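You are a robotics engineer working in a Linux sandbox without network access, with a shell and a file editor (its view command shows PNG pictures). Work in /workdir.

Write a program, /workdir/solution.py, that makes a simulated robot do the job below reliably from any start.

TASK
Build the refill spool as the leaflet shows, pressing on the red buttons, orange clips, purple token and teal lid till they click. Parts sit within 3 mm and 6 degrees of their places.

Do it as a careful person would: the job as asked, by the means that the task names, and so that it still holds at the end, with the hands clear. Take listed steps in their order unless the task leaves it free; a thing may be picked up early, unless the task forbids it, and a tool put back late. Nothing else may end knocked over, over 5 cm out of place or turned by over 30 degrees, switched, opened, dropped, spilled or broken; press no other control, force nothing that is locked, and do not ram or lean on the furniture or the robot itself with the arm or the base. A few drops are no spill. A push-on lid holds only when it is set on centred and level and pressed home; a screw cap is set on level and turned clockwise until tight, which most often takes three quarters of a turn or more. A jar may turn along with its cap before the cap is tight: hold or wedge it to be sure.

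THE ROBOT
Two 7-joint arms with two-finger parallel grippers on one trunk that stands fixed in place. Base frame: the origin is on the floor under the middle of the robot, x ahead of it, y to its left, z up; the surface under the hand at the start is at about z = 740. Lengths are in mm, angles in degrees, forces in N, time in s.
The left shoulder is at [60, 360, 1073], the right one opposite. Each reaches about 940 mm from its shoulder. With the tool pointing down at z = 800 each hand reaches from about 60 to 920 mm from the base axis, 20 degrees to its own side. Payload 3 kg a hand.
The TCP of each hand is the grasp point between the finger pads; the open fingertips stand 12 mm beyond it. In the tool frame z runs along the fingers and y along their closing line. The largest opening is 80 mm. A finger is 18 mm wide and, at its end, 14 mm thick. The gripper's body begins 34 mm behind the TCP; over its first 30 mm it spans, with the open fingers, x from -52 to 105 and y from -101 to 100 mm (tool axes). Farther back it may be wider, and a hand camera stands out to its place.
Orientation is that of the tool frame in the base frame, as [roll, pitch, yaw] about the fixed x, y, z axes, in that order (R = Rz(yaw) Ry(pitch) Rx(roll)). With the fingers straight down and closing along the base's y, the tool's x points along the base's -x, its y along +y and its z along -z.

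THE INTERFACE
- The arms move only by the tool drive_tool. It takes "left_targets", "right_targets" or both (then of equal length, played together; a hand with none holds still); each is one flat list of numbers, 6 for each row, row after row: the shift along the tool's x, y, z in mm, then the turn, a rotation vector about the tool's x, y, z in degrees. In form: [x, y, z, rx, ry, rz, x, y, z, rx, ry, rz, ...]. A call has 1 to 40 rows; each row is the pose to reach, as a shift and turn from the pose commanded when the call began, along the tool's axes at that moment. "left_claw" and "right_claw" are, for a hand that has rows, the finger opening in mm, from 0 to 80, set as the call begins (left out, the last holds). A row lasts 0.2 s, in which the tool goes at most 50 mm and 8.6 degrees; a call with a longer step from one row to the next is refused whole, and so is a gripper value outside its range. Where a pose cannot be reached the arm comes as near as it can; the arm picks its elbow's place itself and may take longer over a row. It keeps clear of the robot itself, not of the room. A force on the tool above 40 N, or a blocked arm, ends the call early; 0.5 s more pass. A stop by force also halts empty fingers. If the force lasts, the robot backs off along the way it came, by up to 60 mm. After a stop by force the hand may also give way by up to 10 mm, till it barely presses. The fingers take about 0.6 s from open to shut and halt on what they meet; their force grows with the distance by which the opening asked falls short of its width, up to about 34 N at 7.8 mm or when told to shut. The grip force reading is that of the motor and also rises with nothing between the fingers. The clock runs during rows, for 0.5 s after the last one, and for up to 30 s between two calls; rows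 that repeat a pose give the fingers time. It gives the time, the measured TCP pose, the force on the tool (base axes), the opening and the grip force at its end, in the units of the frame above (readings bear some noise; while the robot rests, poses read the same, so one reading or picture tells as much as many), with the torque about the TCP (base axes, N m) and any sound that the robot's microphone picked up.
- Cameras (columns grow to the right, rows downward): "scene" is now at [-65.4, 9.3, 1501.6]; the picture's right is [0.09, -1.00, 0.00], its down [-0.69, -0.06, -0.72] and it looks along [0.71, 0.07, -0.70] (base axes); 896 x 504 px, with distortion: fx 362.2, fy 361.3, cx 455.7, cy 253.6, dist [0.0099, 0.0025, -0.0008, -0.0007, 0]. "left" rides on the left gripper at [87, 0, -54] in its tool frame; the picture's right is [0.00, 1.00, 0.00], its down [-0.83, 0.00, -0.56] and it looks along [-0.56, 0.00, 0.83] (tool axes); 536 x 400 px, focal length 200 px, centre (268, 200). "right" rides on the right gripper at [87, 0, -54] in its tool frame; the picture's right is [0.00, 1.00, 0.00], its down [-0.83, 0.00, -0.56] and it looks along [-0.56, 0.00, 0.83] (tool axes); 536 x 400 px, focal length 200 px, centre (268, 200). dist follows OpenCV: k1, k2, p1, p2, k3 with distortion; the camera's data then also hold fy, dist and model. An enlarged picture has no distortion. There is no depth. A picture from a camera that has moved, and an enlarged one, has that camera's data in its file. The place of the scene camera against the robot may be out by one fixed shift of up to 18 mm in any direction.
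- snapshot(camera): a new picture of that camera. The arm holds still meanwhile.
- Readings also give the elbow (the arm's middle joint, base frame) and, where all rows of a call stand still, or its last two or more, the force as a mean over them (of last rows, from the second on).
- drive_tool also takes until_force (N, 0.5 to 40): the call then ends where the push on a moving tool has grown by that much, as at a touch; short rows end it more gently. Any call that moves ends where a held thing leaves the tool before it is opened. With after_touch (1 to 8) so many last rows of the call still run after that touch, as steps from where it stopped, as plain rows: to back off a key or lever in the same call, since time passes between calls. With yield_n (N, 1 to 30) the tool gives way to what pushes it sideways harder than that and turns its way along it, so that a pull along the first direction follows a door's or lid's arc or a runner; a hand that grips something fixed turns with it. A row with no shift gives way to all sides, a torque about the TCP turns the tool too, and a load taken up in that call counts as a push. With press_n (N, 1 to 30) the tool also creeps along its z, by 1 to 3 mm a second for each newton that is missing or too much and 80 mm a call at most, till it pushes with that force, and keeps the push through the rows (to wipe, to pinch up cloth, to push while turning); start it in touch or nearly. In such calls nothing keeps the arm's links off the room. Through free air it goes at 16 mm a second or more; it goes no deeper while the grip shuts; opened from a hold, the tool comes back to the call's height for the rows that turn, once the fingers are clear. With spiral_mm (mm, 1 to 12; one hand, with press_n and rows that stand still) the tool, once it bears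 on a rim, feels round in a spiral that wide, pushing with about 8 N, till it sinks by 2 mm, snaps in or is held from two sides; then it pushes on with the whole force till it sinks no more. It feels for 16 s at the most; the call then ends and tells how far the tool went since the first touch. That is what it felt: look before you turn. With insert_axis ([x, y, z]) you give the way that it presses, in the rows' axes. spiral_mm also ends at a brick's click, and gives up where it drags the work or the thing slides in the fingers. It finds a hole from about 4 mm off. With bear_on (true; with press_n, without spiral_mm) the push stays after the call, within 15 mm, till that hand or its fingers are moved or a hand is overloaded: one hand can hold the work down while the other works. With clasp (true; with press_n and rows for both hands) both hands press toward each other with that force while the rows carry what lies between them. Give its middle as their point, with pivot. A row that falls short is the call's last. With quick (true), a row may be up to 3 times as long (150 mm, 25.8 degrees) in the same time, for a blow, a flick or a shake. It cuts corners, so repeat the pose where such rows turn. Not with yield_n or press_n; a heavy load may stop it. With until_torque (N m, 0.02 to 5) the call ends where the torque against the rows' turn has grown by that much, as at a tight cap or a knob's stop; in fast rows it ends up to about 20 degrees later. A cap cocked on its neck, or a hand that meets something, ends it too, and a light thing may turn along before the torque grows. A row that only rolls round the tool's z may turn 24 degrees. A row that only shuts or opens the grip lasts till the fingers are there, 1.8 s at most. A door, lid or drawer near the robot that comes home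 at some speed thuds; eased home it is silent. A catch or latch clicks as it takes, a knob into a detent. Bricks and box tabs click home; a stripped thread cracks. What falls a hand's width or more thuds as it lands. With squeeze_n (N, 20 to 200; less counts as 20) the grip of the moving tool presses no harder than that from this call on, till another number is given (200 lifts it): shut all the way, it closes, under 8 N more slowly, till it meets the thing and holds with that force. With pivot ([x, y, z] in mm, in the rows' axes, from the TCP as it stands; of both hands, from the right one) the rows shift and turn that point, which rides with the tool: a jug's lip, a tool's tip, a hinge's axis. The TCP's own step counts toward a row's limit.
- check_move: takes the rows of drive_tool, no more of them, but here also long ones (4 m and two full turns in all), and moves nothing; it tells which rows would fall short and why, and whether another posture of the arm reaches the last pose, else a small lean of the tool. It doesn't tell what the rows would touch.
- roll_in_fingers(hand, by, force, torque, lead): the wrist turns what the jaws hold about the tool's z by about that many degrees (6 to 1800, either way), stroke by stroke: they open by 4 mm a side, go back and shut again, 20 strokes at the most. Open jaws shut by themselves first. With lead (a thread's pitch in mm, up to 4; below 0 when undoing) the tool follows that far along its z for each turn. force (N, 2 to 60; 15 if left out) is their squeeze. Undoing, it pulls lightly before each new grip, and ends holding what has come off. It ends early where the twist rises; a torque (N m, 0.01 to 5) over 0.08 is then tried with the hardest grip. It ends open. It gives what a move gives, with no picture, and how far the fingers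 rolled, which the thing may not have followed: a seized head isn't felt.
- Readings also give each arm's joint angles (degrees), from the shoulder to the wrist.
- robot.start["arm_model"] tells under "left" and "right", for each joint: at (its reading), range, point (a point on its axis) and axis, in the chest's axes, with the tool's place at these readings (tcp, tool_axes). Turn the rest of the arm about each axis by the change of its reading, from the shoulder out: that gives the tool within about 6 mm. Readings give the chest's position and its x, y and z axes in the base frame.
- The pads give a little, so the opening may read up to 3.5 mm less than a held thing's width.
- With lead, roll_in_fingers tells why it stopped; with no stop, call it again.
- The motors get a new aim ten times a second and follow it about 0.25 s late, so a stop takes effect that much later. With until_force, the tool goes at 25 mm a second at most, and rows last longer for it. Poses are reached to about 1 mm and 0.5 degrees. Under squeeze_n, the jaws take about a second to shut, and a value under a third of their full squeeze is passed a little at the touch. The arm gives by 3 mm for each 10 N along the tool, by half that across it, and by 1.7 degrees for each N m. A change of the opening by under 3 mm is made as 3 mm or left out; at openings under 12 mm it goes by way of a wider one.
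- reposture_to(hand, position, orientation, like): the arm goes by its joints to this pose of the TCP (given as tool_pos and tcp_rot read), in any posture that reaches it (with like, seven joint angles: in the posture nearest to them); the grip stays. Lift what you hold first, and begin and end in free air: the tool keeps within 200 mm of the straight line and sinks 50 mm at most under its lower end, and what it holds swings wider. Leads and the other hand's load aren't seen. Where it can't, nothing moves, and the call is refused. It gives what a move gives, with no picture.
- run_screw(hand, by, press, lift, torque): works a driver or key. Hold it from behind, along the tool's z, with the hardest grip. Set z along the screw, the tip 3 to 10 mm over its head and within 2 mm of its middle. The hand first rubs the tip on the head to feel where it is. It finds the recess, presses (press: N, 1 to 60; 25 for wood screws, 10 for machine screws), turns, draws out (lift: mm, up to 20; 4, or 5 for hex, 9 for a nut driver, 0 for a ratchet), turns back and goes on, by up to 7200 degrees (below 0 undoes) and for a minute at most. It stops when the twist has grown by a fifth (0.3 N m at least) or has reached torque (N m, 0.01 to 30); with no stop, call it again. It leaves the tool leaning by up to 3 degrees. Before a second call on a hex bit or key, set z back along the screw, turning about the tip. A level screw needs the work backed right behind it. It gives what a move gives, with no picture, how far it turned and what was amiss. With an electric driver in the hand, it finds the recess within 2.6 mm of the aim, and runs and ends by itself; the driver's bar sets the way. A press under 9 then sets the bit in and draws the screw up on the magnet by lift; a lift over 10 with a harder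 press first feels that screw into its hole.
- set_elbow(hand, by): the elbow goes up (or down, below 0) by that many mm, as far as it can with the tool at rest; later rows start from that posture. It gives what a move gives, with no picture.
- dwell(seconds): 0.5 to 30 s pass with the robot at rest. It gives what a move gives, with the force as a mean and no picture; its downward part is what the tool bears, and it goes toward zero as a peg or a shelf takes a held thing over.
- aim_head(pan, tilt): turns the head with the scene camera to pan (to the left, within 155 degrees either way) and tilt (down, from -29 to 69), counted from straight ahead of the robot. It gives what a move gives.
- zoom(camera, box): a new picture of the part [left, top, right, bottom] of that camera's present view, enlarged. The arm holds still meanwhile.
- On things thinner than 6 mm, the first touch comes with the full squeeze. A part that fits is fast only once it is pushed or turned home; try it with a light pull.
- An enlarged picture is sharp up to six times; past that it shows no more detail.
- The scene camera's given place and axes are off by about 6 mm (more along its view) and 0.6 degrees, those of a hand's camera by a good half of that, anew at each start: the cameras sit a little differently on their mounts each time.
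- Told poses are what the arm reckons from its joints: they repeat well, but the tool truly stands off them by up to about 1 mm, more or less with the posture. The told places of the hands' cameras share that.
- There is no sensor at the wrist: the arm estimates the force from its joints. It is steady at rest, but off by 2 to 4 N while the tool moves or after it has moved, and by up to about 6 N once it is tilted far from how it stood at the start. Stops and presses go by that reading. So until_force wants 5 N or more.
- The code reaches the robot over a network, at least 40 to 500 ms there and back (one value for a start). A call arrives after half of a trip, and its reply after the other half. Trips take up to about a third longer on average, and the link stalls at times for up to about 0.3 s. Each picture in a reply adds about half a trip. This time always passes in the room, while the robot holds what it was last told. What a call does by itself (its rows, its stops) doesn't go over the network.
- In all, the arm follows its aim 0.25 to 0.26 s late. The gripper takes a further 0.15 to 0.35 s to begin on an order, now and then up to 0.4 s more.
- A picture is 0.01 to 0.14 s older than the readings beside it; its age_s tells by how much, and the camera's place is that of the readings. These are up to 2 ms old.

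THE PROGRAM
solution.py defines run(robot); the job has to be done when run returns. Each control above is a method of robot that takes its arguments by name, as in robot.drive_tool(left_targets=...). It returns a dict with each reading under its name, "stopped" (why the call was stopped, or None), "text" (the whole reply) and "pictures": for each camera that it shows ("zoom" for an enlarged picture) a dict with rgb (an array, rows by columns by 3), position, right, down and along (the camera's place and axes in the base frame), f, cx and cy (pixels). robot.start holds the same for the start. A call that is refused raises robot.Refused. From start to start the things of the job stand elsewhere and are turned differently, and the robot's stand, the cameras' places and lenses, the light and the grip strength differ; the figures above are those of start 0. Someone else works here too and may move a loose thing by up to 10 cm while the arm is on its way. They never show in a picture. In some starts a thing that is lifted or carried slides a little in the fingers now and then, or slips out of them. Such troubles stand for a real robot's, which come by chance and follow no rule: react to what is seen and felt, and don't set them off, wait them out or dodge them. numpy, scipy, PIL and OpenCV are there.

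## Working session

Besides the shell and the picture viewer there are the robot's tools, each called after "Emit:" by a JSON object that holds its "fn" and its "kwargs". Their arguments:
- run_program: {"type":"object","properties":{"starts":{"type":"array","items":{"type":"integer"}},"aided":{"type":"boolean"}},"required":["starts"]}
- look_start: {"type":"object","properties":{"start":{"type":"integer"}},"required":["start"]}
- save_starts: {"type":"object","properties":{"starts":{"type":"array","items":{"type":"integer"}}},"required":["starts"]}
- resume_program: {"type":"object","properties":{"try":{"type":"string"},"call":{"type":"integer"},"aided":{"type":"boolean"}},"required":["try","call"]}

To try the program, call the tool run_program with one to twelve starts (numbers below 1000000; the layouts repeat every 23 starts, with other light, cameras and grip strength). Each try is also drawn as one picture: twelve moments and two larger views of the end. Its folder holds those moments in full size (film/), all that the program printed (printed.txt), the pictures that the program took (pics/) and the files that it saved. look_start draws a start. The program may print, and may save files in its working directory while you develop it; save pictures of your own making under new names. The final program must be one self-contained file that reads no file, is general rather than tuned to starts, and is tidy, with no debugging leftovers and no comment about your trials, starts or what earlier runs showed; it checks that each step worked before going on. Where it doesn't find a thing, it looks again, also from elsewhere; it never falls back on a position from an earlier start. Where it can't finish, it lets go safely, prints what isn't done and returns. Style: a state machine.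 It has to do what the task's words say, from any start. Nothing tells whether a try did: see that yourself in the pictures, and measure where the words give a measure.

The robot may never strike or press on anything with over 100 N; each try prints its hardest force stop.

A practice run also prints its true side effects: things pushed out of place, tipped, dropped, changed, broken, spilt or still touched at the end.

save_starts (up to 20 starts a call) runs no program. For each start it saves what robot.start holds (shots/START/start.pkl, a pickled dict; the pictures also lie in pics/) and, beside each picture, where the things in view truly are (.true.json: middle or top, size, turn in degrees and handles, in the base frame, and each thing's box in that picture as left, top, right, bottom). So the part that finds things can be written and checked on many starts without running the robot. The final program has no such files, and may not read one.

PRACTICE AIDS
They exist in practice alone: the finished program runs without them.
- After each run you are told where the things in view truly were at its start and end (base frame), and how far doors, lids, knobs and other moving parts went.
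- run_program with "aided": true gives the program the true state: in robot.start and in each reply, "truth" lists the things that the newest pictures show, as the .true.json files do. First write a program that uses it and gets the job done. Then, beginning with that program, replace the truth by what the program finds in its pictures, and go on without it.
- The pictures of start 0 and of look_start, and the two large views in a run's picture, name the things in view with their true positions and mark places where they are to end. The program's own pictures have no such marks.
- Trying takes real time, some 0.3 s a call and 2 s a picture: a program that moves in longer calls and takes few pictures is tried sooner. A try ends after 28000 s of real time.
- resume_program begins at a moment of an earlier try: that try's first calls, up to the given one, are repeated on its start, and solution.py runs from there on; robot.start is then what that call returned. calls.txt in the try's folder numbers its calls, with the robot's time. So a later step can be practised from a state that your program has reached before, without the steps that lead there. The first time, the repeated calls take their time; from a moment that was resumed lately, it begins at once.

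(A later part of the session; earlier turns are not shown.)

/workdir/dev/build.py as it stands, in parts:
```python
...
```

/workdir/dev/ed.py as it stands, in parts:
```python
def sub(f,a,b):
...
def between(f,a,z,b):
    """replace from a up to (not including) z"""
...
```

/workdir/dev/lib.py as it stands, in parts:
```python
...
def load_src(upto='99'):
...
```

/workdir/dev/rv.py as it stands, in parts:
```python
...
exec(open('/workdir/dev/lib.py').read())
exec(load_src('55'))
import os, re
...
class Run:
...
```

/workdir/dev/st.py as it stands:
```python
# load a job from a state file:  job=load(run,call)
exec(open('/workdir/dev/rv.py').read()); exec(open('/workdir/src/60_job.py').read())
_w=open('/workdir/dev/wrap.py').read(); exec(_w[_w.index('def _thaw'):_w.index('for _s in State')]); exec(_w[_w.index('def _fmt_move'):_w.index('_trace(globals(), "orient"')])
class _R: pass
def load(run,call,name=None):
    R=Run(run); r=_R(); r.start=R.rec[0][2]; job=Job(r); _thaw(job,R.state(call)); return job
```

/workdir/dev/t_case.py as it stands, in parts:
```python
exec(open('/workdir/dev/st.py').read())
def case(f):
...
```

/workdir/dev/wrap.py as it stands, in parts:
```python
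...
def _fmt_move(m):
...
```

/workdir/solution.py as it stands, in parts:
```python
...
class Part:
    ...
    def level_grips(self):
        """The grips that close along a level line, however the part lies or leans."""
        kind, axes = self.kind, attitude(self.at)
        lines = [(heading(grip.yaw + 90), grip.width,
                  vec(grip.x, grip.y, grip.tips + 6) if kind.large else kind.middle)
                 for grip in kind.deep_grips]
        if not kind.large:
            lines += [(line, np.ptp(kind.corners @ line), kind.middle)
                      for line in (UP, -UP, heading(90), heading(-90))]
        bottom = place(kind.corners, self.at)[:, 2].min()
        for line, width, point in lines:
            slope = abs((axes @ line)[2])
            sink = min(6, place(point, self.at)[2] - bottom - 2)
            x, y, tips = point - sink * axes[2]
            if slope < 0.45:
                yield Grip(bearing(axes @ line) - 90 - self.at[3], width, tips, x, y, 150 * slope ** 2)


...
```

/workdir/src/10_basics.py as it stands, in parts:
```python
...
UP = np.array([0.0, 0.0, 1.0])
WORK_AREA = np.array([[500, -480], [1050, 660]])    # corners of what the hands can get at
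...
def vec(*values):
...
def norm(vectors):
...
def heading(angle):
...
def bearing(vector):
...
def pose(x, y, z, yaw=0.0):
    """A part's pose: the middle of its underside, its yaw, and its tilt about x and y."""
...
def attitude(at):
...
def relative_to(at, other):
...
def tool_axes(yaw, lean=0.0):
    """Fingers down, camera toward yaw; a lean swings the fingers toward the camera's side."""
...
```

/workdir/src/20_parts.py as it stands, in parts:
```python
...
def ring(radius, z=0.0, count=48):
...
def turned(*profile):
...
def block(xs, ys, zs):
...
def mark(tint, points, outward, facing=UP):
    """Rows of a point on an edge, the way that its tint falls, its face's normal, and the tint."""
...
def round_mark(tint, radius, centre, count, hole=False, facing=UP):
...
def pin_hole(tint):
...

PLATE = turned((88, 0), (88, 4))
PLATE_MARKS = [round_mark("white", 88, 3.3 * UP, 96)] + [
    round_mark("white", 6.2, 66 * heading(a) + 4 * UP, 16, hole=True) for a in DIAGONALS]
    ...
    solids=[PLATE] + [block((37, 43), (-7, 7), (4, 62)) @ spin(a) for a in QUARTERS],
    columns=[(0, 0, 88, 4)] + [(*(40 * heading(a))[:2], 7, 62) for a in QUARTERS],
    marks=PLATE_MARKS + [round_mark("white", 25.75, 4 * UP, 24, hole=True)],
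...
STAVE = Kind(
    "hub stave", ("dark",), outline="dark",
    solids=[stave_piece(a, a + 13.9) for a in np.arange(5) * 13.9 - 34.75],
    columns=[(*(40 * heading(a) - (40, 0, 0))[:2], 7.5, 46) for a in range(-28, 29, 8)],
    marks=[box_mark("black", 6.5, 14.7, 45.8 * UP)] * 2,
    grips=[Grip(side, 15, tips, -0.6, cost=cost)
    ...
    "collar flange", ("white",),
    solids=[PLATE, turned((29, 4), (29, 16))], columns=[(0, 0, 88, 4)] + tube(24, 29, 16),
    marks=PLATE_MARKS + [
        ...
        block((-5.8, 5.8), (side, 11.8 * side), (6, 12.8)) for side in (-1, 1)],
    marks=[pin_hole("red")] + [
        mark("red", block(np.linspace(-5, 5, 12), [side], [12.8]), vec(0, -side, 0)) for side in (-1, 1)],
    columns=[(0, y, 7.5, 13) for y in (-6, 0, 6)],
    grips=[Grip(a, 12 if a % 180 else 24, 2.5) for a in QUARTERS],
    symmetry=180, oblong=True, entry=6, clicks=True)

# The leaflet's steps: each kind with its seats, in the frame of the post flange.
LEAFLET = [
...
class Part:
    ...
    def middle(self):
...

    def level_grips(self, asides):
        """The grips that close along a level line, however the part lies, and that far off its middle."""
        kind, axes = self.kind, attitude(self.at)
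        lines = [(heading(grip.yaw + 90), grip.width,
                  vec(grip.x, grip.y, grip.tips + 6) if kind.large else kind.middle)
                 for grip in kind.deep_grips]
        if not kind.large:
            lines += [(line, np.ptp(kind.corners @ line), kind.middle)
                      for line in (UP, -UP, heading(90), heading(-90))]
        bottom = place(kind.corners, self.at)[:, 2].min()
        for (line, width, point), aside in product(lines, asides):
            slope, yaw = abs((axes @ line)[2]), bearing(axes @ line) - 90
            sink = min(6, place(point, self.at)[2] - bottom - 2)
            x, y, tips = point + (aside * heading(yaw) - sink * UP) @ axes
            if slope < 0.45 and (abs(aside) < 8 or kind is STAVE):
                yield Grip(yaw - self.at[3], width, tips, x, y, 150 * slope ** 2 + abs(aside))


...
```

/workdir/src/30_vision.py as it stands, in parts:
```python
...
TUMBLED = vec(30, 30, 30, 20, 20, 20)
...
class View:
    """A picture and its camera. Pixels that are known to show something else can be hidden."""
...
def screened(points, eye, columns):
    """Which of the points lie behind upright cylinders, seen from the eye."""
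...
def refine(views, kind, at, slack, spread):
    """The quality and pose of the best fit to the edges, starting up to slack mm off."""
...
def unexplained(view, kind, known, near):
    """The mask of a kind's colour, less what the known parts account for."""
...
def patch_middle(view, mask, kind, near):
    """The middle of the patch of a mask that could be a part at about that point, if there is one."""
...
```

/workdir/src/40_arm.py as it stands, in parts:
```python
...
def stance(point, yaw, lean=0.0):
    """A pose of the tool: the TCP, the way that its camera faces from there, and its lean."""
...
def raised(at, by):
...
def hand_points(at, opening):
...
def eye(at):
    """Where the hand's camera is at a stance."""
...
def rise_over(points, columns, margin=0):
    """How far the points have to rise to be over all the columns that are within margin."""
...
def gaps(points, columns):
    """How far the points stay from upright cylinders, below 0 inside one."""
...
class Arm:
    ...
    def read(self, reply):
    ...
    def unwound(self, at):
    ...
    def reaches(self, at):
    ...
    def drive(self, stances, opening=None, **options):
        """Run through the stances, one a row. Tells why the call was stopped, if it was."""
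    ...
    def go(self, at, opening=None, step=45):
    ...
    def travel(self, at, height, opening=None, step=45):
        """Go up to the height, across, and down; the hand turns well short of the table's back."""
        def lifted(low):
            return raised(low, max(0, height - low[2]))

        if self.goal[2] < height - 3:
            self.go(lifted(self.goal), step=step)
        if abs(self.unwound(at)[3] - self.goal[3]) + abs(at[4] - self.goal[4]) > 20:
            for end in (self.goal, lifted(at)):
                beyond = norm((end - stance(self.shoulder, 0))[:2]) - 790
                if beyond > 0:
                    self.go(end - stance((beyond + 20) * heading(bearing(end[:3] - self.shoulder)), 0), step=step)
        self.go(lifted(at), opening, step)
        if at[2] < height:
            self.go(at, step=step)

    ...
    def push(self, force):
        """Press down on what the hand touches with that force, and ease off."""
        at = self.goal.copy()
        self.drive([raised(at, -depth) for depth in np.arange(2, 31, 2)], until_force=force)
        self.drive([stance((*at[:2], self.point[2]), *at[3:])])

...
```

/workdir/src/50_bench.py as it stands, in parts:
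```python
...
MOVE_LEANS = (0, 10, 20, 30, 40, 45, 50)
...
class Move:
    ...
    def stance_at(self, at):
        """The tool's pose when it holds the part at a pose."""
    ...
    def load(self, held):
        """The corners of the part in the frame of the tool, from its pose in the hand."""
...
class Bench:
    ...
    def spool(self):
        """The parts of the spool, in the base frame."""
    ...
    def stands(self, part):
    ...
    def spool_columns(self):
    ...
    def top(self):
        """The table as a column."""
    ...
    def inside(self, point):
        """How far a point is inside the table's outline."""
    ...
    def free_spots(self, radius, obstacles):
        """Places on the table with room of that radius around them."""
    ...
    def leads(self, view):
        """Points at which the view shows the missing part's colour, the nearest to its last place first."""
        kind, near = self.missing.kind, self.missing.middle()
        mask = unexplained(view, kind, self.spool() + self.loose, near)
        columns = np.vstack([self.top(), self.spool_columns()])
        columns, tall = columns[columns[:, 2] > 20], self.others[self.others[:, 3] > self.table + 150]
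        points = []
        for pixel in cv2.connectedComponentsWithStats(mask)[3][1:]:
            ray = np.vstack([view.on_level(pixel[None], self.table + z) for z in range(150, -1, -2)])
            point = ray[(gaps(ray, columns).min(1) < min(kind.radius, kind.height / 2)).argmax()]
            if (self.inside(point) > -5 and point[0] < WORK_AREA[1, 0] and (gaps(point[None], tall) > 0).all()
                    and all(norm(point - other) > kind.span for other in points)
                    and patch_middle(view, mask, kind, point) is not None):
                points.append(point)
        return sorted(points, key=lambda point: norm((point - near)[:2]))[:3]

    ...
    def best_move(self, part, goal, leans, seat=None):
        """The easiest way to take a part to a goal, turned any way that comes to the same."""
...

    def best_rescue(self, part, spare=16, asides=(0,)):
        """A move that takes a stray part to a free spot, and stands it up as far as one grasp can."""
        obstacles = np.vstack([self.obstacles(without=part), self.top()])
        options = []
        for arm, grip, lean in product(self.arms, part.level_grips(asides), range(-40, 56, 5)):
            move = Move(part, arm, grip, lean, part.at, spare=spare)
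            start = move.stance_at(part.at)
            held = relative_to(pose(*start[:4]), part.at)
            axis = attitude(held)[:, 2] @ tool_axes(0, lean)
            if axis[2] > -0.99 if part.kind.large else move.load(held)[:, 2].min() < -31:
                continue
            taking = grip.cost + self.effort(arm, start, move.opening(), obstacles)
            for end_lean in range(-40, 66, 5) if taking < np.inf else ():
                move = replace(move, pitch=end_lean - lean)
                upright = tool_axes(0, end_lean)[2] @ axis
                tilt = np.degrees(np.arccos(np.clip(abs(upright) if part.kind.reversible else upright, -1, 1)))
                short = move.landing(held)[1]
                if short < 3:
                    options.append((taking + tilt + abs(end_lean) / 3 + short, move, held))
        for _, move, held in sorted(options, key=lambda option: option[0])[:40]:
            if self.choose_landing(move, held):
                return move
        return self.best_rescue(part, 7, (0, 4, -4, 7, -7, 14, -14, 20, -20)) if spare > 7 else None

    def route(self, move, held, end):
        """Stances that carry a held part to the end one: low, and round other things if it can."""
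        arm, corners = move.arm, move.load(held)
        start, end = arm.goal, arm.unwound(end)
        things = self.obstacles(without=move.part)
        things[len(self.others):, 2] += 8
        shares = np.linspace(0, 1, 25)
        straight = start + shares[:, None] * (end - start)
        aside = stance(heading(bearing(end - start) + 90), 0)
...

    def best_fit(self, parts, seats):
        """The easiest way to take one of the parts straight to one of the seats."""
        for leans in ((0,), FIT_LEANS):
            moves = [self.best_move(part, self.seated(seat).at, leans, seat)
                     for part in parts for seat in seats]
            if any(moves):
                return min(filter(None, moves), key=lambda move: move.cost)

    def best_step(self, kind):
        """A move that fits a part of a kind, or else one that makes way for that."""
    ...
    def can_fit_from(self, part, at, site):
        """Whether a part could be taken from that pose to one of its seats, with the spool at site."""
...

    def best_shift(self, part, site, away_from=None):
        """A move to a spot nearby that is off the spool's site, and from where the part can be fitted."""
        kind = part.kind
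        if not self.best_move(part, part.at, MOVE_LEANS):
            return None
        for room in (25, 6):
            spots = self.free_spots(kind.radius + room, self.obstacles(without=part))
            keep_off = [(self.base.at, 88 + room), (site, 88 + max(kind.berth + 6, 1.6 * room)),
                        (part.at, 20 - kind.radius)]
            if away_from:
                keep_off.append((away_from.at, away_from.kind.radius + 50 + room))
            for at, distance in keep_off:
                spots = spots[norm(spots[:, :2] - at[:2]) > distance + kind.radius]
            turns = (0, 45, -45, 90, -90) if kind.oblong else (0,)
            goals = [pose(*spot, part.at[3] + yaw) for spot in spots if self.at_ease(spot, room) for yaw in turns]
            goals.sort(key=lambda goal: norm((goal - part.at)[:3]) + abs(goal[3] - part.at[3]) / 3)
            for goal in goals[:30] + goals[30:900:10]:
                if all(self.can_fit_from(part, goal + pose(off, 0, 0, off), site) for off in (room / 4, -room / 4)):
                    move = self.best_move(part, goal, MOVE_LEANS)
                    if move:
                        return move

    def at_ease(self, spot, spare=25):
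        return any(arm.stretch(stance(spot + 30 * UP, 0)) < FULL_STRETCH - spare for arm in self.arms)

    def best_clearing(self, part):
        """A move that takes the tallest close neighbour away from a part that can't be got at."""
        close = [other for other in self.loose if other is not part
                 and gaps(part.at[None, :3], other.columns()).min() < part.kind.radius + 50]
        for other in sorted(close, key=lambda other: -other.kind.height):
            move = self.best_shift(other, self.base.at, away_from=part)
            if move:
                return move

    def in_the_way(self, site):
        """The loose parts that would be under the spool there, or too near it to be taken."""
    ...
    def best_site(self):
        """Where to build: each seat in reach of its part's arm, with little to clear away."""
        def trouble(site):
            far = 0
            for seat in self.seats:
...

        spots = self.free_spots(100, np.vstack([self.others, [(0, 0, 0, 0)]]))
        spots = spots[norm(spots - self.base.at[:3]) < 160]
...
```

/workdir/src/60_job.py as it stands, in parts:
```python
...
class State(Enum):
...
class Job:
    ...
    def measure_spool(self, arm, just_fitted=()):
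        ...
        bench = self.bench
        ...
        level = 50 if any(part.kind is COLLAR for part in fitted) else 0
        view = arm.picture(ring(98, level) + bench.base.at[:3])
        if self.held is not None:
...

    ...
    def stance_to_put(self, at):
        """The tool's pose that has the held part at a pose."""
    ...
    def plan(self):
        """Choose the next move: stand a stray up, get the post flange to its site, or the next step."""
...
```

```bash
cd /workdir; cat > /tmp/e.py <<'E'
exec(open('/workdir/dev/ed.py').read())
sub('p','''    def level_grips(self, asides):
        """The grips that close along a level line, however the part lies, and that far off its middle."""
        kind, axes = self.kind, attitude(self.at)
''','''    def level_grips(self, off_centre):
        """The grips that close along a level line, however the part lies or leans."""
        kind, axes = self.kind, attitude(self.at)
        asides = np.linspace(-1, 1, 7) * (0.7 * kind.radius if kind.oblong else 7) if off_centre else [0]
''')
sub('p','if slope < 0.45 and (abs(aside) < 8 or kind is STAVE):','if slope < 0.45:')
sub('B','def best_rescue(self, part, spare=16, asides=(0,)):','def best_rescue(self, part, cramped=False):')
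sub('B','part.level_grips(asides)','part.level_grips(cramped)')
sub('B','spare=spare)','spare=7 if cramped else 16)')
sub('B','return self.best_rescue(part, 7, (0, 4, -4, 7, -7, 14, -14, 20, -20)) if spare > 7 else None','return None if cramped else self.best_rescue(part, cramped=True)')
E
python3 /tmp/e.py; cat > /tmp/t.py <<'E'
exec(open('/workdir/dev/t_case.py').read().split("if __name__")[0])
for r in ('026_start53','026_start54','026_start55','024_start30','025_start51'):
    R=Run(r); n=max(R.states); job=load(r,n); t=time.time()
    try: job.plan(); print(r,_fmt_move(job.move),job.move.spare,job.move.grip.cost,time.time()-t)
    except Setback as e: print(r,e,time.time()-t)
E
python3 /tmp/t.py; awk 'length>110 {print FILENAME": "FNR": "length}' src/*.py
```

```text
026_start53 no way was found to go on 2.793962001800537
026_start54 lock button [615.61  46.11 740.8   90.  ] right grip(-255.0,-1,5) w15 lean -15+0 -> [620.  -30.  740.8 150. ] seat=False cost 0.0 7 4.666666666666666 12.331519365310669
026_start55 hub stave [675.7   80.17 752.22 554.76] left grip(-543.9864487650624,3,-0) w54 lean 55-90 -> [620.  540.  740.8 330. ] seat=False cost 0.0 7 6.975649703030416 3.3386099338531494
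024_start30 no way was found to go on 2.845496654510498
025_start51 lock button [737.44  57.78 795.36 180.  ] left grip(-420.00112128784775,-1,2) w15 lean 0+0 -> [770.  270.  741.3 180. ] seat=False cost 0.0 7 2.336799727338767 10.804571390151978
src/40_arm.py: 180: 114
src/50_bench.py: 269: 114
src/50_bench.py: 294: 111
src/50_bench.py: 376: 114
src/50_bench.py: 379: 116
src/50_bench.py: 398: 113
```

View /workdir/runs/026_start52/film.png

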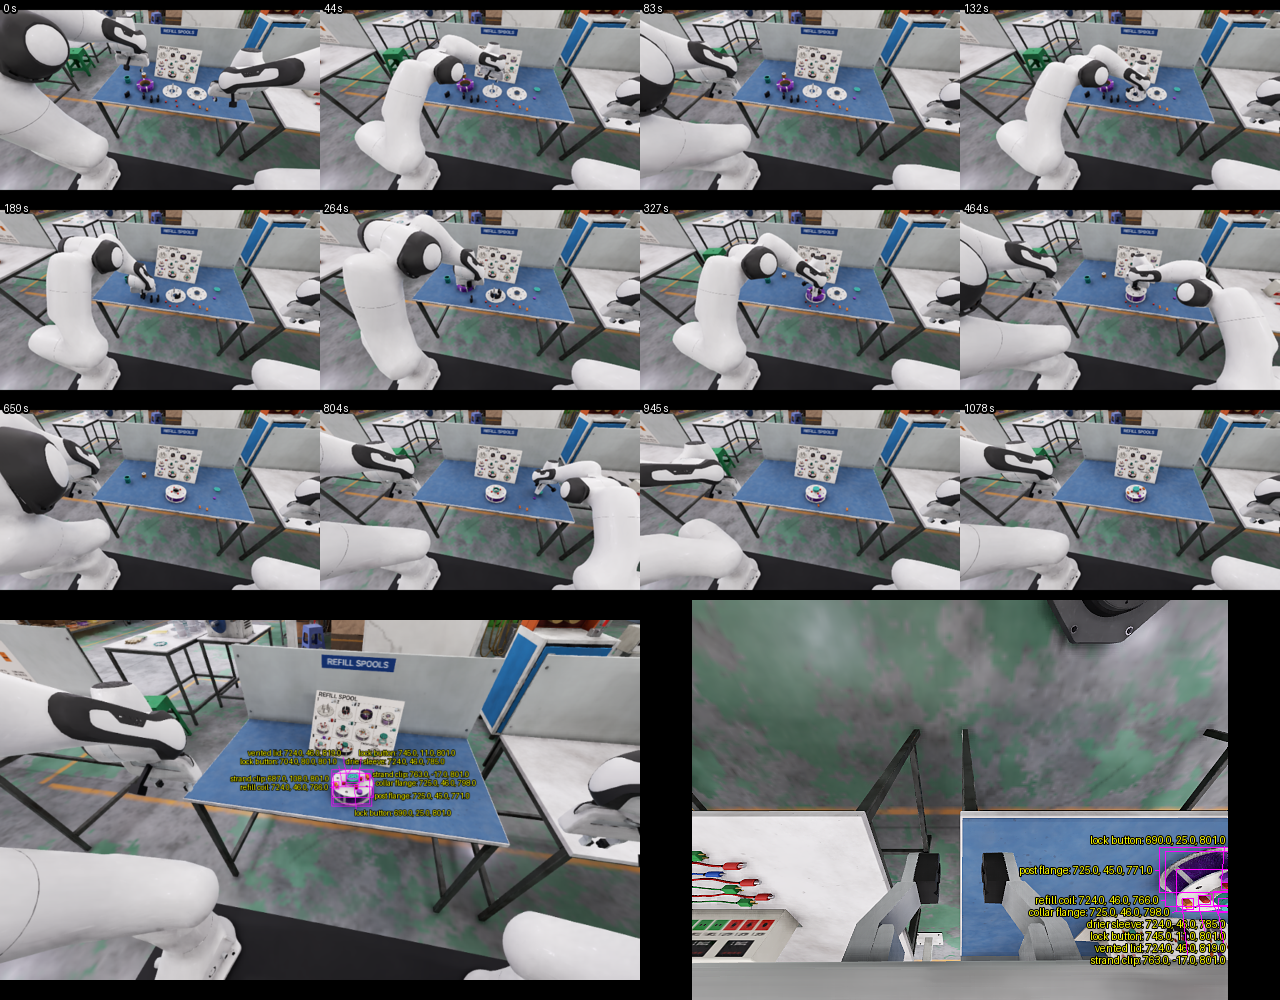

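```bash
cd /workdir; ls runs/026_start52 | grep -v state_; ls runs/026_start52/film; ls pics 2>/dev/null | head -30
```

```text
calls.txt
film
film.png
log.txt
pics
printed.txt
rec.pkl
solution.py
00_0s.png
01_44s.png
02_83s.png
03_132s.png
04_189s.png
05_264s.png
06_327s.png
07_464s.png
08_650s.png
09_804s.png
10_945s.png
11_1078s.png
a.png
m1.png
m2.png
m3.png
m_starts.png
o1.png
o2.png
s0.png
s1.png
s10.png
s11.png
s2.png
s3.png
s4.png
s5.png
s6.png
s7.png
s8.png
s9.png
```

```bash
cd /workdir; grep -l "spool is not where\|post flange is not\|post flange has" runs/*/log.txt; for f in $(grep -l "spool is not where" runs/*/log.txt); do grep -B6 -A12 "spool is not where" $f | grep -v "zoom\|take_stock\|map_table" | cut -c1-150 | head -24; done
```

```text
runs/019_start2/log.txt
    #302 t440 l n3  [589.6  74.9 806.2] yaw134.9 F [ 0.5  0.  -1.2] w 13.6 el1294 
    #303 t442 l n6  [708.2  82.9 863.7] yaw117.1 F [-0.1  0.9  0.3] w 13.6 el1253 
  refine: lock button q0.73 [  -1.41    0.41  -14.87 -134.9     0.      0.65] d [-0.48  0.08 -0.33  0.    0.    0.66] 
  locate: spool q0.33 [725.37  44.43 740.4  -63.23] d [-1.17 -2.11  0.   -0.1 ] 
  SETBACK the spool is not where it was seen
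== recover #305 t442 lock button
    #306 t444 r n0 {'seconds': 0.5} [ 380.  -550.  1000.3] yaw-179.9 F [-0.9  0.  -1. ] w 79.6 el1389 
    #307 t445 r n0 {'seconds': 0.5} [ 380.  -550.  1000.3] yaw-179.9 F [-0.9  0.1 -1.2] w 79.6 el1389 
== set_down #307 t445 lock button
  route: lift [107. 107.  97.  81.  69.  69.  69.  64.  51.] len 120 of 120 
    #308 t446 l n1  [708.6  83.1 862.2] yaw117.1 F [0.1 1.5 0.2] w 13.6 el1252 
    #309 t448 l n6  [589.3  75.8 806.4] yaw134.4 F [ 2.2  1.1 -0.1] w 13.6 el1294 
    #310 t449 l n3  [589.2  75.7 769.7] yaw134.9 F [0.4 0.4 0.8] w 13.6 el1273 
    #311 t451 l n8 {'until_force': 8} [588.8  74.9 754.7] yaw134.9 F [ 1.8 -0.9  0.9] w 13.6 el1264 
    #312 t452 l n1 {'left_claw': 25.0} [588.8  74.9 754.7] yaw134.9 F [ 1.9 -0.7  0.4] w 24.8 el1264 
    #313 t454 l n3  [588.4  75.3 795. ] yaw134.9 F [ 0.3 -1.5 -0.5] w 24.8 el1288 
== survey #313 t454 lock button
```

```bash
cd /workdir; awk 'length>104 {print FILENAME": "FNR": "$0}' src/*.py; python3 -c "import pyflakes" 2>&1; python3 -c "import pycodestyle" 2>&1
```

```text
src/20_parts.py: 160:     marks=[mark("orange", ring(21.3, z, 64), way * UP, ring(1, 0, 64)) for z, way in ((5, -1), (36.2, 1))]
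src/20_parts.py: 167:     solids=[turned((21.5, 0), (21.5, 4)), turned((28, 4), (28, 12), (27, 13))], columns=[(0, 0, 28, 13)],
src/20_parts.py: 182:         mark("red", block(np.linspace(-5, 5, 12), [side], [12.8]), vec(0, -side, 0)) for side in (-1, 1)],
src/20_parts.py: 226:         asides = np.linspace(-1, 1, 7) * (0.7 * kind.radius if kind.oblong else 7) if off_centre else [0]
src/30_vision.py: 89:     view = View(tiles[0] | {"rgb": rgb, "f": focal, "cx": centre[0] + 0.5, "cy": centre[1] + 0.5}, mount)
src/40_arm.py: 180:                     self.go(end - stance((beyond + 20) * heading(bearing(end[:3] - self.shoulder)), 0), step=step)
src/40_arm.py: 215:             if not self.drive([stance((*at[:2], level), *at[3:]) for level in levels], until_force=force):
src/50_bench.py: 149:         return np.vstack([self.others, *loose] + ([] if without is self.base else [self.spool_columns()]))
src/50_bench.py: 194:         """Points at which the view shows the missing part's colour, the nearest to its last place first."""
src/50_bench.py: 203:             if (self.inside(point) > -5 and point[0] < WORK_AREA[1, 0] and (gaps(point[None], tall) > 0).all()
src/50_bench.py: 223:         fits = [refine(views, kind, raised(at, proud), 4, TUMBLED) for proud in range(0, kind.entry + 1, 6)
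src/50_bench.py: 226:         pixels = [patch_middle(view, unexplained(view, kind, known, point), kind, point) for view in views]
src/50_bench.py: 234:         """The open seat nearest to a part, and how proud of it the part stands; infinite if it is off it."""
src/50_bench.py: 266:         """Aim a move at the free spot nearby where the hand is most at ease. Tells whether there is one."""
src/50_bench.py: 268:         spots = [spot for spot in self.free_spots(move.part.kind.span + 25, obstacles) if self.at_ease(spot)]
src/50_bench.py: 269:         spots.sort(key=lambda spot: norm(spot - move.part.middle()) - min(gaps(spot[None], obstacles).min(), 130))
src/50_bench.py: 294:                 tilt = np.degrees(np.arccos(np.clip(abs(upright) if part.kind.reversible else upright, -1, 1)))
src/50_bench.py: 314:             way = straight + np.outer(bow * np.sin(np.pi * shares) + skew * np.sin(2 * np.pi * shares), aside)
src/50_bench.py: 327:                 risks.append(1 + max(over, hand, 0) / 40 + 4 * (over > 0) + 15 * brink + 100 * out_of_reach)
src/50_bench.py: 363:         """A move to a spot nearby that is off the spool's site, and from where the part can be fitted."""
src/50_bench.py: 376:             goals = [pose(*spot, part.at[3] + yaw) for spot in spots if self.at_ease(spot, room) for yaw in turns]
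src/50_bench.py: 379:                 if all(self.can_fit_from(part, goal + pose(off, 0, 0, off), site) for off in (room / 4, -room / 4)):
src/50_bench.py: 398:         return [part for part in self.loose if gaps(site[None, :3], part.columns()).min() < 88 + part.kind.berth]
src/60_job.py: 329:         if bench.stands(part) and not screened(part.at[None, :3], eye(arm.goal), bench.obstacles(part))[0]:
Traceback (most recent call last):
  File "<string>", line 1, in <module>
    import pyflakes
ModuleNotFoundError: No module named 'pyflakes'
Traceback (most recent call last):
  File "<string>", line 1, in <module>
    import pycodestyle
ModuleNotFoundError: No module named 'pycodestyle'
```

```bash
cd /workdir; cp -r src /tmp/src_026; cat > /tmp/e.py <<'E'
exec(open('/workdir/dev/ed.py').read())
# ---- parts
sub('p','''PLATE = turned((88, 0), (88, 4))
PLATE_MARKS = [round_mark("white", 88, 3.3 * UP, 96)] + [''','''RIM = 88                                                  # radius of the flanges
PLATE = turned((RIM, 0), (RIM, 4))
PLATE_MARKS = [round_mark("white", RIM, 3.3 * UP, 96)] + [''')
sub('p','columns=[(0, 0, 88, 4)] + [(*(40','columns=[(0, 0, RIM, 4)] + [(*(40')
sub('p','columns=[(0, 0, 88, 4)] + tube','columns=[(0, 0, RIM, 4)] + tube')
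sub('p','''    marks=[mark("orange", ring(21.3, z, 64), way * UP, ring(1, 0, 64)) for z, way in ((5, -1), (36.2, 1))]
    + [round_mark("white", 21.2, 41.3 * UP, 32), round_mark("white", 6.1, 53 * UP, 16),
       round_mark("orange", 20, 0 * UP, 48, facing=-UP)],''','''    marks=[mark("orange", ring(21.3, 5, 64), -UP, ring(1, 0, 64)),
           mark("orange", ring(21.3, 36.2, 64), UP, ring(1, 0, 64)),
           round_mark("white", 21.2, 41.3 * UP, 32), round_mark("white", 6.1, 53 * UP, 16),
           round_mark("orange", 20, 0 * UP, 48, facing=-UP)],''')
sub('p','''(28, 12), (27, 13))], columns=[(0, 0, 28, 13)],''','''(28, 12), (27, 13))],
    columns=[(0, 0, 28, 13)],''')
sub('p','''    marks=[pin_hole("red")] + [
        mark("red", block(np.linspace(-5, 5, 12), [side], [12.8]), vec(0, -side, 0)) for side in (-1, 1)],
    columns=[(0, y, 7.5, 13) for y in (-6, 0, 6)],
''','''    columns=[(0, y, 7.5, 13) for y in (-6, 0, 6)],
    marks=[pin_hole("red")] + [
        mark("red", block(np.linspace(-5, 5, 12), [side], [12.8]), vec(0, -side, 0))
        for side in (-1, 1)],
''')
sub('p','''        asides = np.linspace(-1, 1, 7) * (0.7 * kind.radius if kind.oblong else 7) if off_centre else [0]
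''','''        leeway = 0.7 * kind.radius if kind.oblong else 7
        asides = np.linspace(-leeway, leeway, 7) if off_centre else [0]
''')
# ---- vision
sub('v','''    view = View(tiles[0] | {"rgb": rgb, "f": focal, "cx": centre[0] + 0.5, "cy": centre[1] + 0.5}, mount)
''','''    cx, cy = centre + 0.5
    view = View(tiles[0] | {"rgb": rgb, "f": focal, "cx": cx, "cy": cy}, mount)
''')
# ---- arm
sub('a','''                beyond = norm((end - stance(self.shoulder, 0))[:2]) - 790
                if beyond > 0:
                    self.go(end - stance((beyond + 20) * heading(bearing(end[:3] - self.shoulder)), 0), step=step)
''','''                outward = (end[:3] - self.shoulder) * (1, 1, 0)
                if norm(outward) > 790:
                    self.go(end - stance(outward * (1 - 770 / norm(outward)), 0), step=step)
''')
sub('a','''            if not self.drive([stance((*at[:2], level), *at[3:]) for level in levels], until_force=force):
''','''            if not self.drive([raised(at, level - at[2]) for level in levels], until_force=force):
''')
sub('a','''        self.drive([stance((*at[:2], self.point[2]), *at[3:])])''','''        self.drive([raised(at, self.point[2] - at[2])])''')
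# ---- bench
sub('B','''        return np.vstack([self.others, *loose] + ([] if without is self.base else [self.spool_columns()]))''',
'''        spool = [part.columns() for part in self.spool() if part is not without]
        return np.vstack([self.others, *loose, *spool])''')
sub('B','''"""Points at which the view shows the missing part's colour, the nearest to its last place first."""''','''"""Points where the view shows the missing part's colour, the nearest to its last place first."""''')
sub('B','''        columns, tall = columns[columns[:, 2] > 20], self.others[self.others[:, 3] > self.table + 150]
''','''        levels = columns[columns[:, 2] > 20]
        tall = self.others[self.others[:, 3] > self.table + 150]
''')
sub('B','gaps(ray, columns).min(1) <','gaps(ray, levels).min(1) <')
sub('B','''            if (self.inside(point) > -5 and point[0] < WORK_AREA[1, 0] and (gaps(point[None], tall) > 0).all()
''','''            if (self.inside(point) > -5 and point[0] < WORK_AREA[1, 0]
                    and (gaps(point[None], tall) > 0).all()
''')
sub('B','''        fits = [refine(views, kind, raised(at, proud), 4, TUMBLED) for proud in range(0, kind.entry + 1, 6)
                for at in seats if norm((at[:3] - point)[:2]) < kind.span + 20]
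''','''        fits = [refine(views, kind, raised(at, proud), 4, TUMBLED)
                for at, proud in product(seats, range(0, kind.entry + 1, 6))
                if norm((at[:3] - point)[:2]) < kind.span + 20]
''')
sub('B','''        pixels = [patch_middle(view, unexplained(view, kind, known, point), kind, point) for view in views]
''','''        pixels = [patch_middle(view, unexplained(view, kind, known, point), kind, point)
                  for view in views]
''')
sub('B','''"""The open seat nearest to a part, and how proud of it the part stands; infinite if it is off it."""''','''"""The open seat nearest to a part, and how proud of it the part stands; infinite if off it."""''')
sub('B','''        """Aim a move at the free spot nearby where the hand is most at ease. Tells whether there is one."""
        obstacles = self.obstacles(without=move.part)
        spots = [spot for spot in self.free_spots(move.part.kind.span + 25, obstacles) if self.at_ease(spot)]
        spots.sort(key=lambda spot: norm(spot - move.part.middle()) - min(gaps(spot[None], obstacles).min(), 130))
''','''        """Aim a move at the free spot nearby that suits the hand best. Tells whether there is one."""
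        middle, obstacles = move.part.middle(), self.obstacles(without=move.part)
        spots = list(filter(self.at_ease, self.free_spots(move.part.kind.span + 25, obstacles)))
        spots.sort(key=lambda spot: norm(spot - middle) - gaps(spot[None], obstacles).min(initial=130))
''')
sub('B','''                upright = tool_axes(0, end_lean)[2] @ axis
                tilt = np.degrees(np.arccos(np.clip(abs(upright) if part.kind.reversible else upright, -1, 1)))
''','''                upright = np.clip(tool_axes(0, end_lean)[2] @ axis, -1, 1)
                tilt = np.degrees(np.arccos(abs(upright) if part.kind.reversible else upright))
''')
between('B','''    def route(self, move, held, end):''','''    def best_fit(self, parts, seats):''','''    def passage(self, move, corners, at, things):
        """The height at which the tool takes its load through a stance, and how risky it is there."""
        load = corners @ tool_axes(*at[3:]).T
        low = raised(at, self.table + 15 - load[:, 2].min() - at[2])
        middle = (load.min(0) + load.max(0))[:2] / 2
        foot = vec(*at[:2] + middle, self.table + 15)
        near = things[norm(things[:, :2] - at[:2]) - things[:, 2] < 150]
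        over = rise_over(foot[None], things, norm(load[:, :2] - middle).max()) + 15
        hand = rise_over(hand_points(low, move.grip.width), np.vstack([near, self.top()])) + 10
        rise = max(over, hand, 0)
        brink = self.inside(foot) < 45 or norm((foot - self.base.at[:3])[:2]) < 36
        out_of_reach = not move.arm.reaches(raised(low, 40))
        return low[2] + min(rise, 140), 1 + rise / 40 + 4 * (over > 0) + 15 * brink + 100 * out_of_reach

    def route(self, move, held, end):
        """Stances that carry a held part to the end one: low, and round other things if it can."""
        start, end, corners = move.arm.goal, move.arm.unwound(end), move.load(held)
        things = self.obstacles(without=move.part)
        things[len(self.others):, 2] += 8
        shares = np.linspace(0, 1, 25)[:, None]
        aside = stance(heading(bearing(end - start) + 90), 0)
        options = []
        for bow, skew in product((0, 40, -40, 80, -80, 120, -120), (0, 30, -30)):
            detour = bow * np.sin(np.pi * shares) + skew * np.sin(2 * np.pi * shares)
            way = start + shares * (end - start) + detour * aside
            way[:, 2], risks = zip(*(self.passage(move, corners, at, things) for at in way))
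            run = np.r_[0, np.cumsum(norm(np.diff(way[:, :2], axis=0)) + 0.1)]
            options.append((np.gradient(run) @ risks, way, run))
        _, way, run = min(options, key=lambda option: option[0])
        way[[0, -1], 2] = np.maximum(way[[0, -1], 2], (start[2], end[2]))
        way[:, 2] = (way[:, 2] - np.maximum(abs(run - run[:, None]) - 20, 0)).max(1)
        return way

''')
between('B','''    def best_shift(self, part, site, away_from=None):''','''    def at_ease(self''','''    def places_for(self, part, site, room, away_from):
        """Poses on the table that give a part room and keep it off the site, the nearest first."""
        kind = part.kind
        spots = self.free_spots(kind.radius + room, self.obstacles(without=part))
        keep_off = [(self.base.at, RIM + room), (site, RIM + max(kind.berth + 6, 1.6 * room)),
                    (part.at, 20 - kind.radius)]
        if away_from:
            keep_off.append((away_from.at, away_from.kind.radius + 50 + room))
        for at, distance in keep_off:
            spots = spots[norm(spots[:, :2] - at[:2]) > distance + kind.radius]
        turns = (0, 45, -45, 90, -90) if kind.oblong else (0,)
        places = [pose(*spot, part.at[3] + yaw)
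                  for spot in spots if self.at_ease(spot, room) for yaw in turns]
        return sorted(places, key=lambda at: norm((at - part.at)[:3]) + abs(at[3] - part.at[3]) / 3)

    def best_shift(self, part, site, away_from=None):
        """A move to a place nearby from where the part can be fitted, with the spool at site."""
        if not self.best_move(part, part.at, MOVE_LEANS):
            return None
        for room in (25, 6):
            goals, doubt = self.places_for(part, site, room, away_from), pose(1, 0, 0, 1) * room / 4
            for goal in goals[:30] + goals[30:900:10]:
                if all(self.can_fit_from(part, at, site) for at in (goal + doubt, goal - doubt)):
                    move = self.best_move(part, goal, MOVE_LEANS)
                    if move:
                        return move
        return None

''')
sub('B','''        return [part for part in self.loose if gaps(site[None, :3], part.columns()).min() < 88 + part.kind.berth]''','''        return [part for part in self.loose
                if gaps(site[None, :3], part.columns()).min() < RIM + part.kind.berth]''')
sub('B','''                return min(filter(None, moves), key=lambda move: move.cost)
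''','''                return min(filter(None, moves), key=lambda move: move.cost)
        return None
''')
sub('B','''            move = self.best_shift(other, self.base.at, away_from=part)
            if move:
                return move
''','''            move = self.best_shift(other, self.base.at, away_from=part)
            if move:
                return move
        return None
''')
sub('B','self.free_spots(100, np.vstack','self.free_spots(RIM + 12, np.vstack')
# ---- job
sub('j','''        if bench.stands(part) and not screened(part.at[None, :3], eye(arm.goal), bench.obstacles(part))[0]:
''','''        hidden = screened(part.at[None, :3], eye(arm.goal), bench.obstacles(without=part))[0]
        if bench.stands(part) and not hidden:
''')
sub('j','ring(98, level)','ring(RIM + 10, level)')
E
python3 /tmp/e.py; awk 'length>104 {print FILENAME": "FNR": "$0}' src/*.py
cat > /tmp/t.py <<'E'
import sys,glob
src=sys.argv[1]
s=open('/workdir/dev/st.py').read().replace("/workdir/src/60",src+"/60")
rv=open('/workdir/dev/rv.py').read().replace("exec(load_src('55'))","SRC=sorted(glob.glob('%s/*.py')); exec(load_src('55'))"%src)
exec(s.replace("exec(open('/workdir/dev/rv.py').read())","exec(rv)"))
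job=load('026_start52',sorted(Run('026_start52').states)[1]); b=job.bench
while job.plan() is State.PICK:
    m=job.move; a=m.arm; a.goal=a.unwound(m.stance_at(m.part.at)); job.held=relative_to(pose(*a.goal[:4]),m.part.at)
    w=b.route(m,job.held,job.stance_to_put(raised(m.goal,30)))
    print(_fmt_move(m),w.sum(0))
    if m.seat: b.loose.remove(m.part); b.seats.remove(m.seat); b.fitted.append(m.seat)
    else: m.part.at=m.goal
E
python3 /tmp/t.py /tmp/src_026 > /tmp/o1; python3 /tmp/t.py /workdir/src > /tmp/o2; wc -l /tmp/o1; diff /tmp/o1 /tmp/o2 && echo same; python3 dev/build.py dev
```

```text
src/50_bench.py: 195:         """Points where the view shows the missing part's colour, the nearest to its last place first."""
20 /tmp/o1
same
built 1976 lines
```

```bash
cd /workdir; python3 - <<'E'
exec(open('/workdir/dev/ed.py').read())
sub('B','''"""Points where the view shows the missing part's colour, the nearest to its last place first."""''','''"""Points where the view shows the missing part's colour, those near its last place first."""''')
E
python3 dev/build.py dev; cat dev/chk.py | head -40
```

```text
built 1976 lines
import sys,re,glob,numpy as np
for d in sys.argv[1:]:
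  for f in sorted(glob.glob(f'/workdir/runs/{d}*/log.txt')):
    st=''; out=[]
    for l in open(f):
        if l.startswith('=='): st=l.split()[1]
        m=re.match(r'\s+refine: (.*) q([\d.]+) \[(.*)\] d \[(.*)\]',l)
        if m and st=='check':
            dd=np.array(m.group(4).split(),float); n=m.group(1).split()[-1][:4]
            out.append(f" | {n} {float(m.group(2))*100:.0f} {np.hypot(dd[0],dd[1]):.1f}"+(f",{dd[3]:.1f}" if n in('stav','coil','flan','clip') else ''))
    print(f.split('/')[-2][4:],''.join(out))
```

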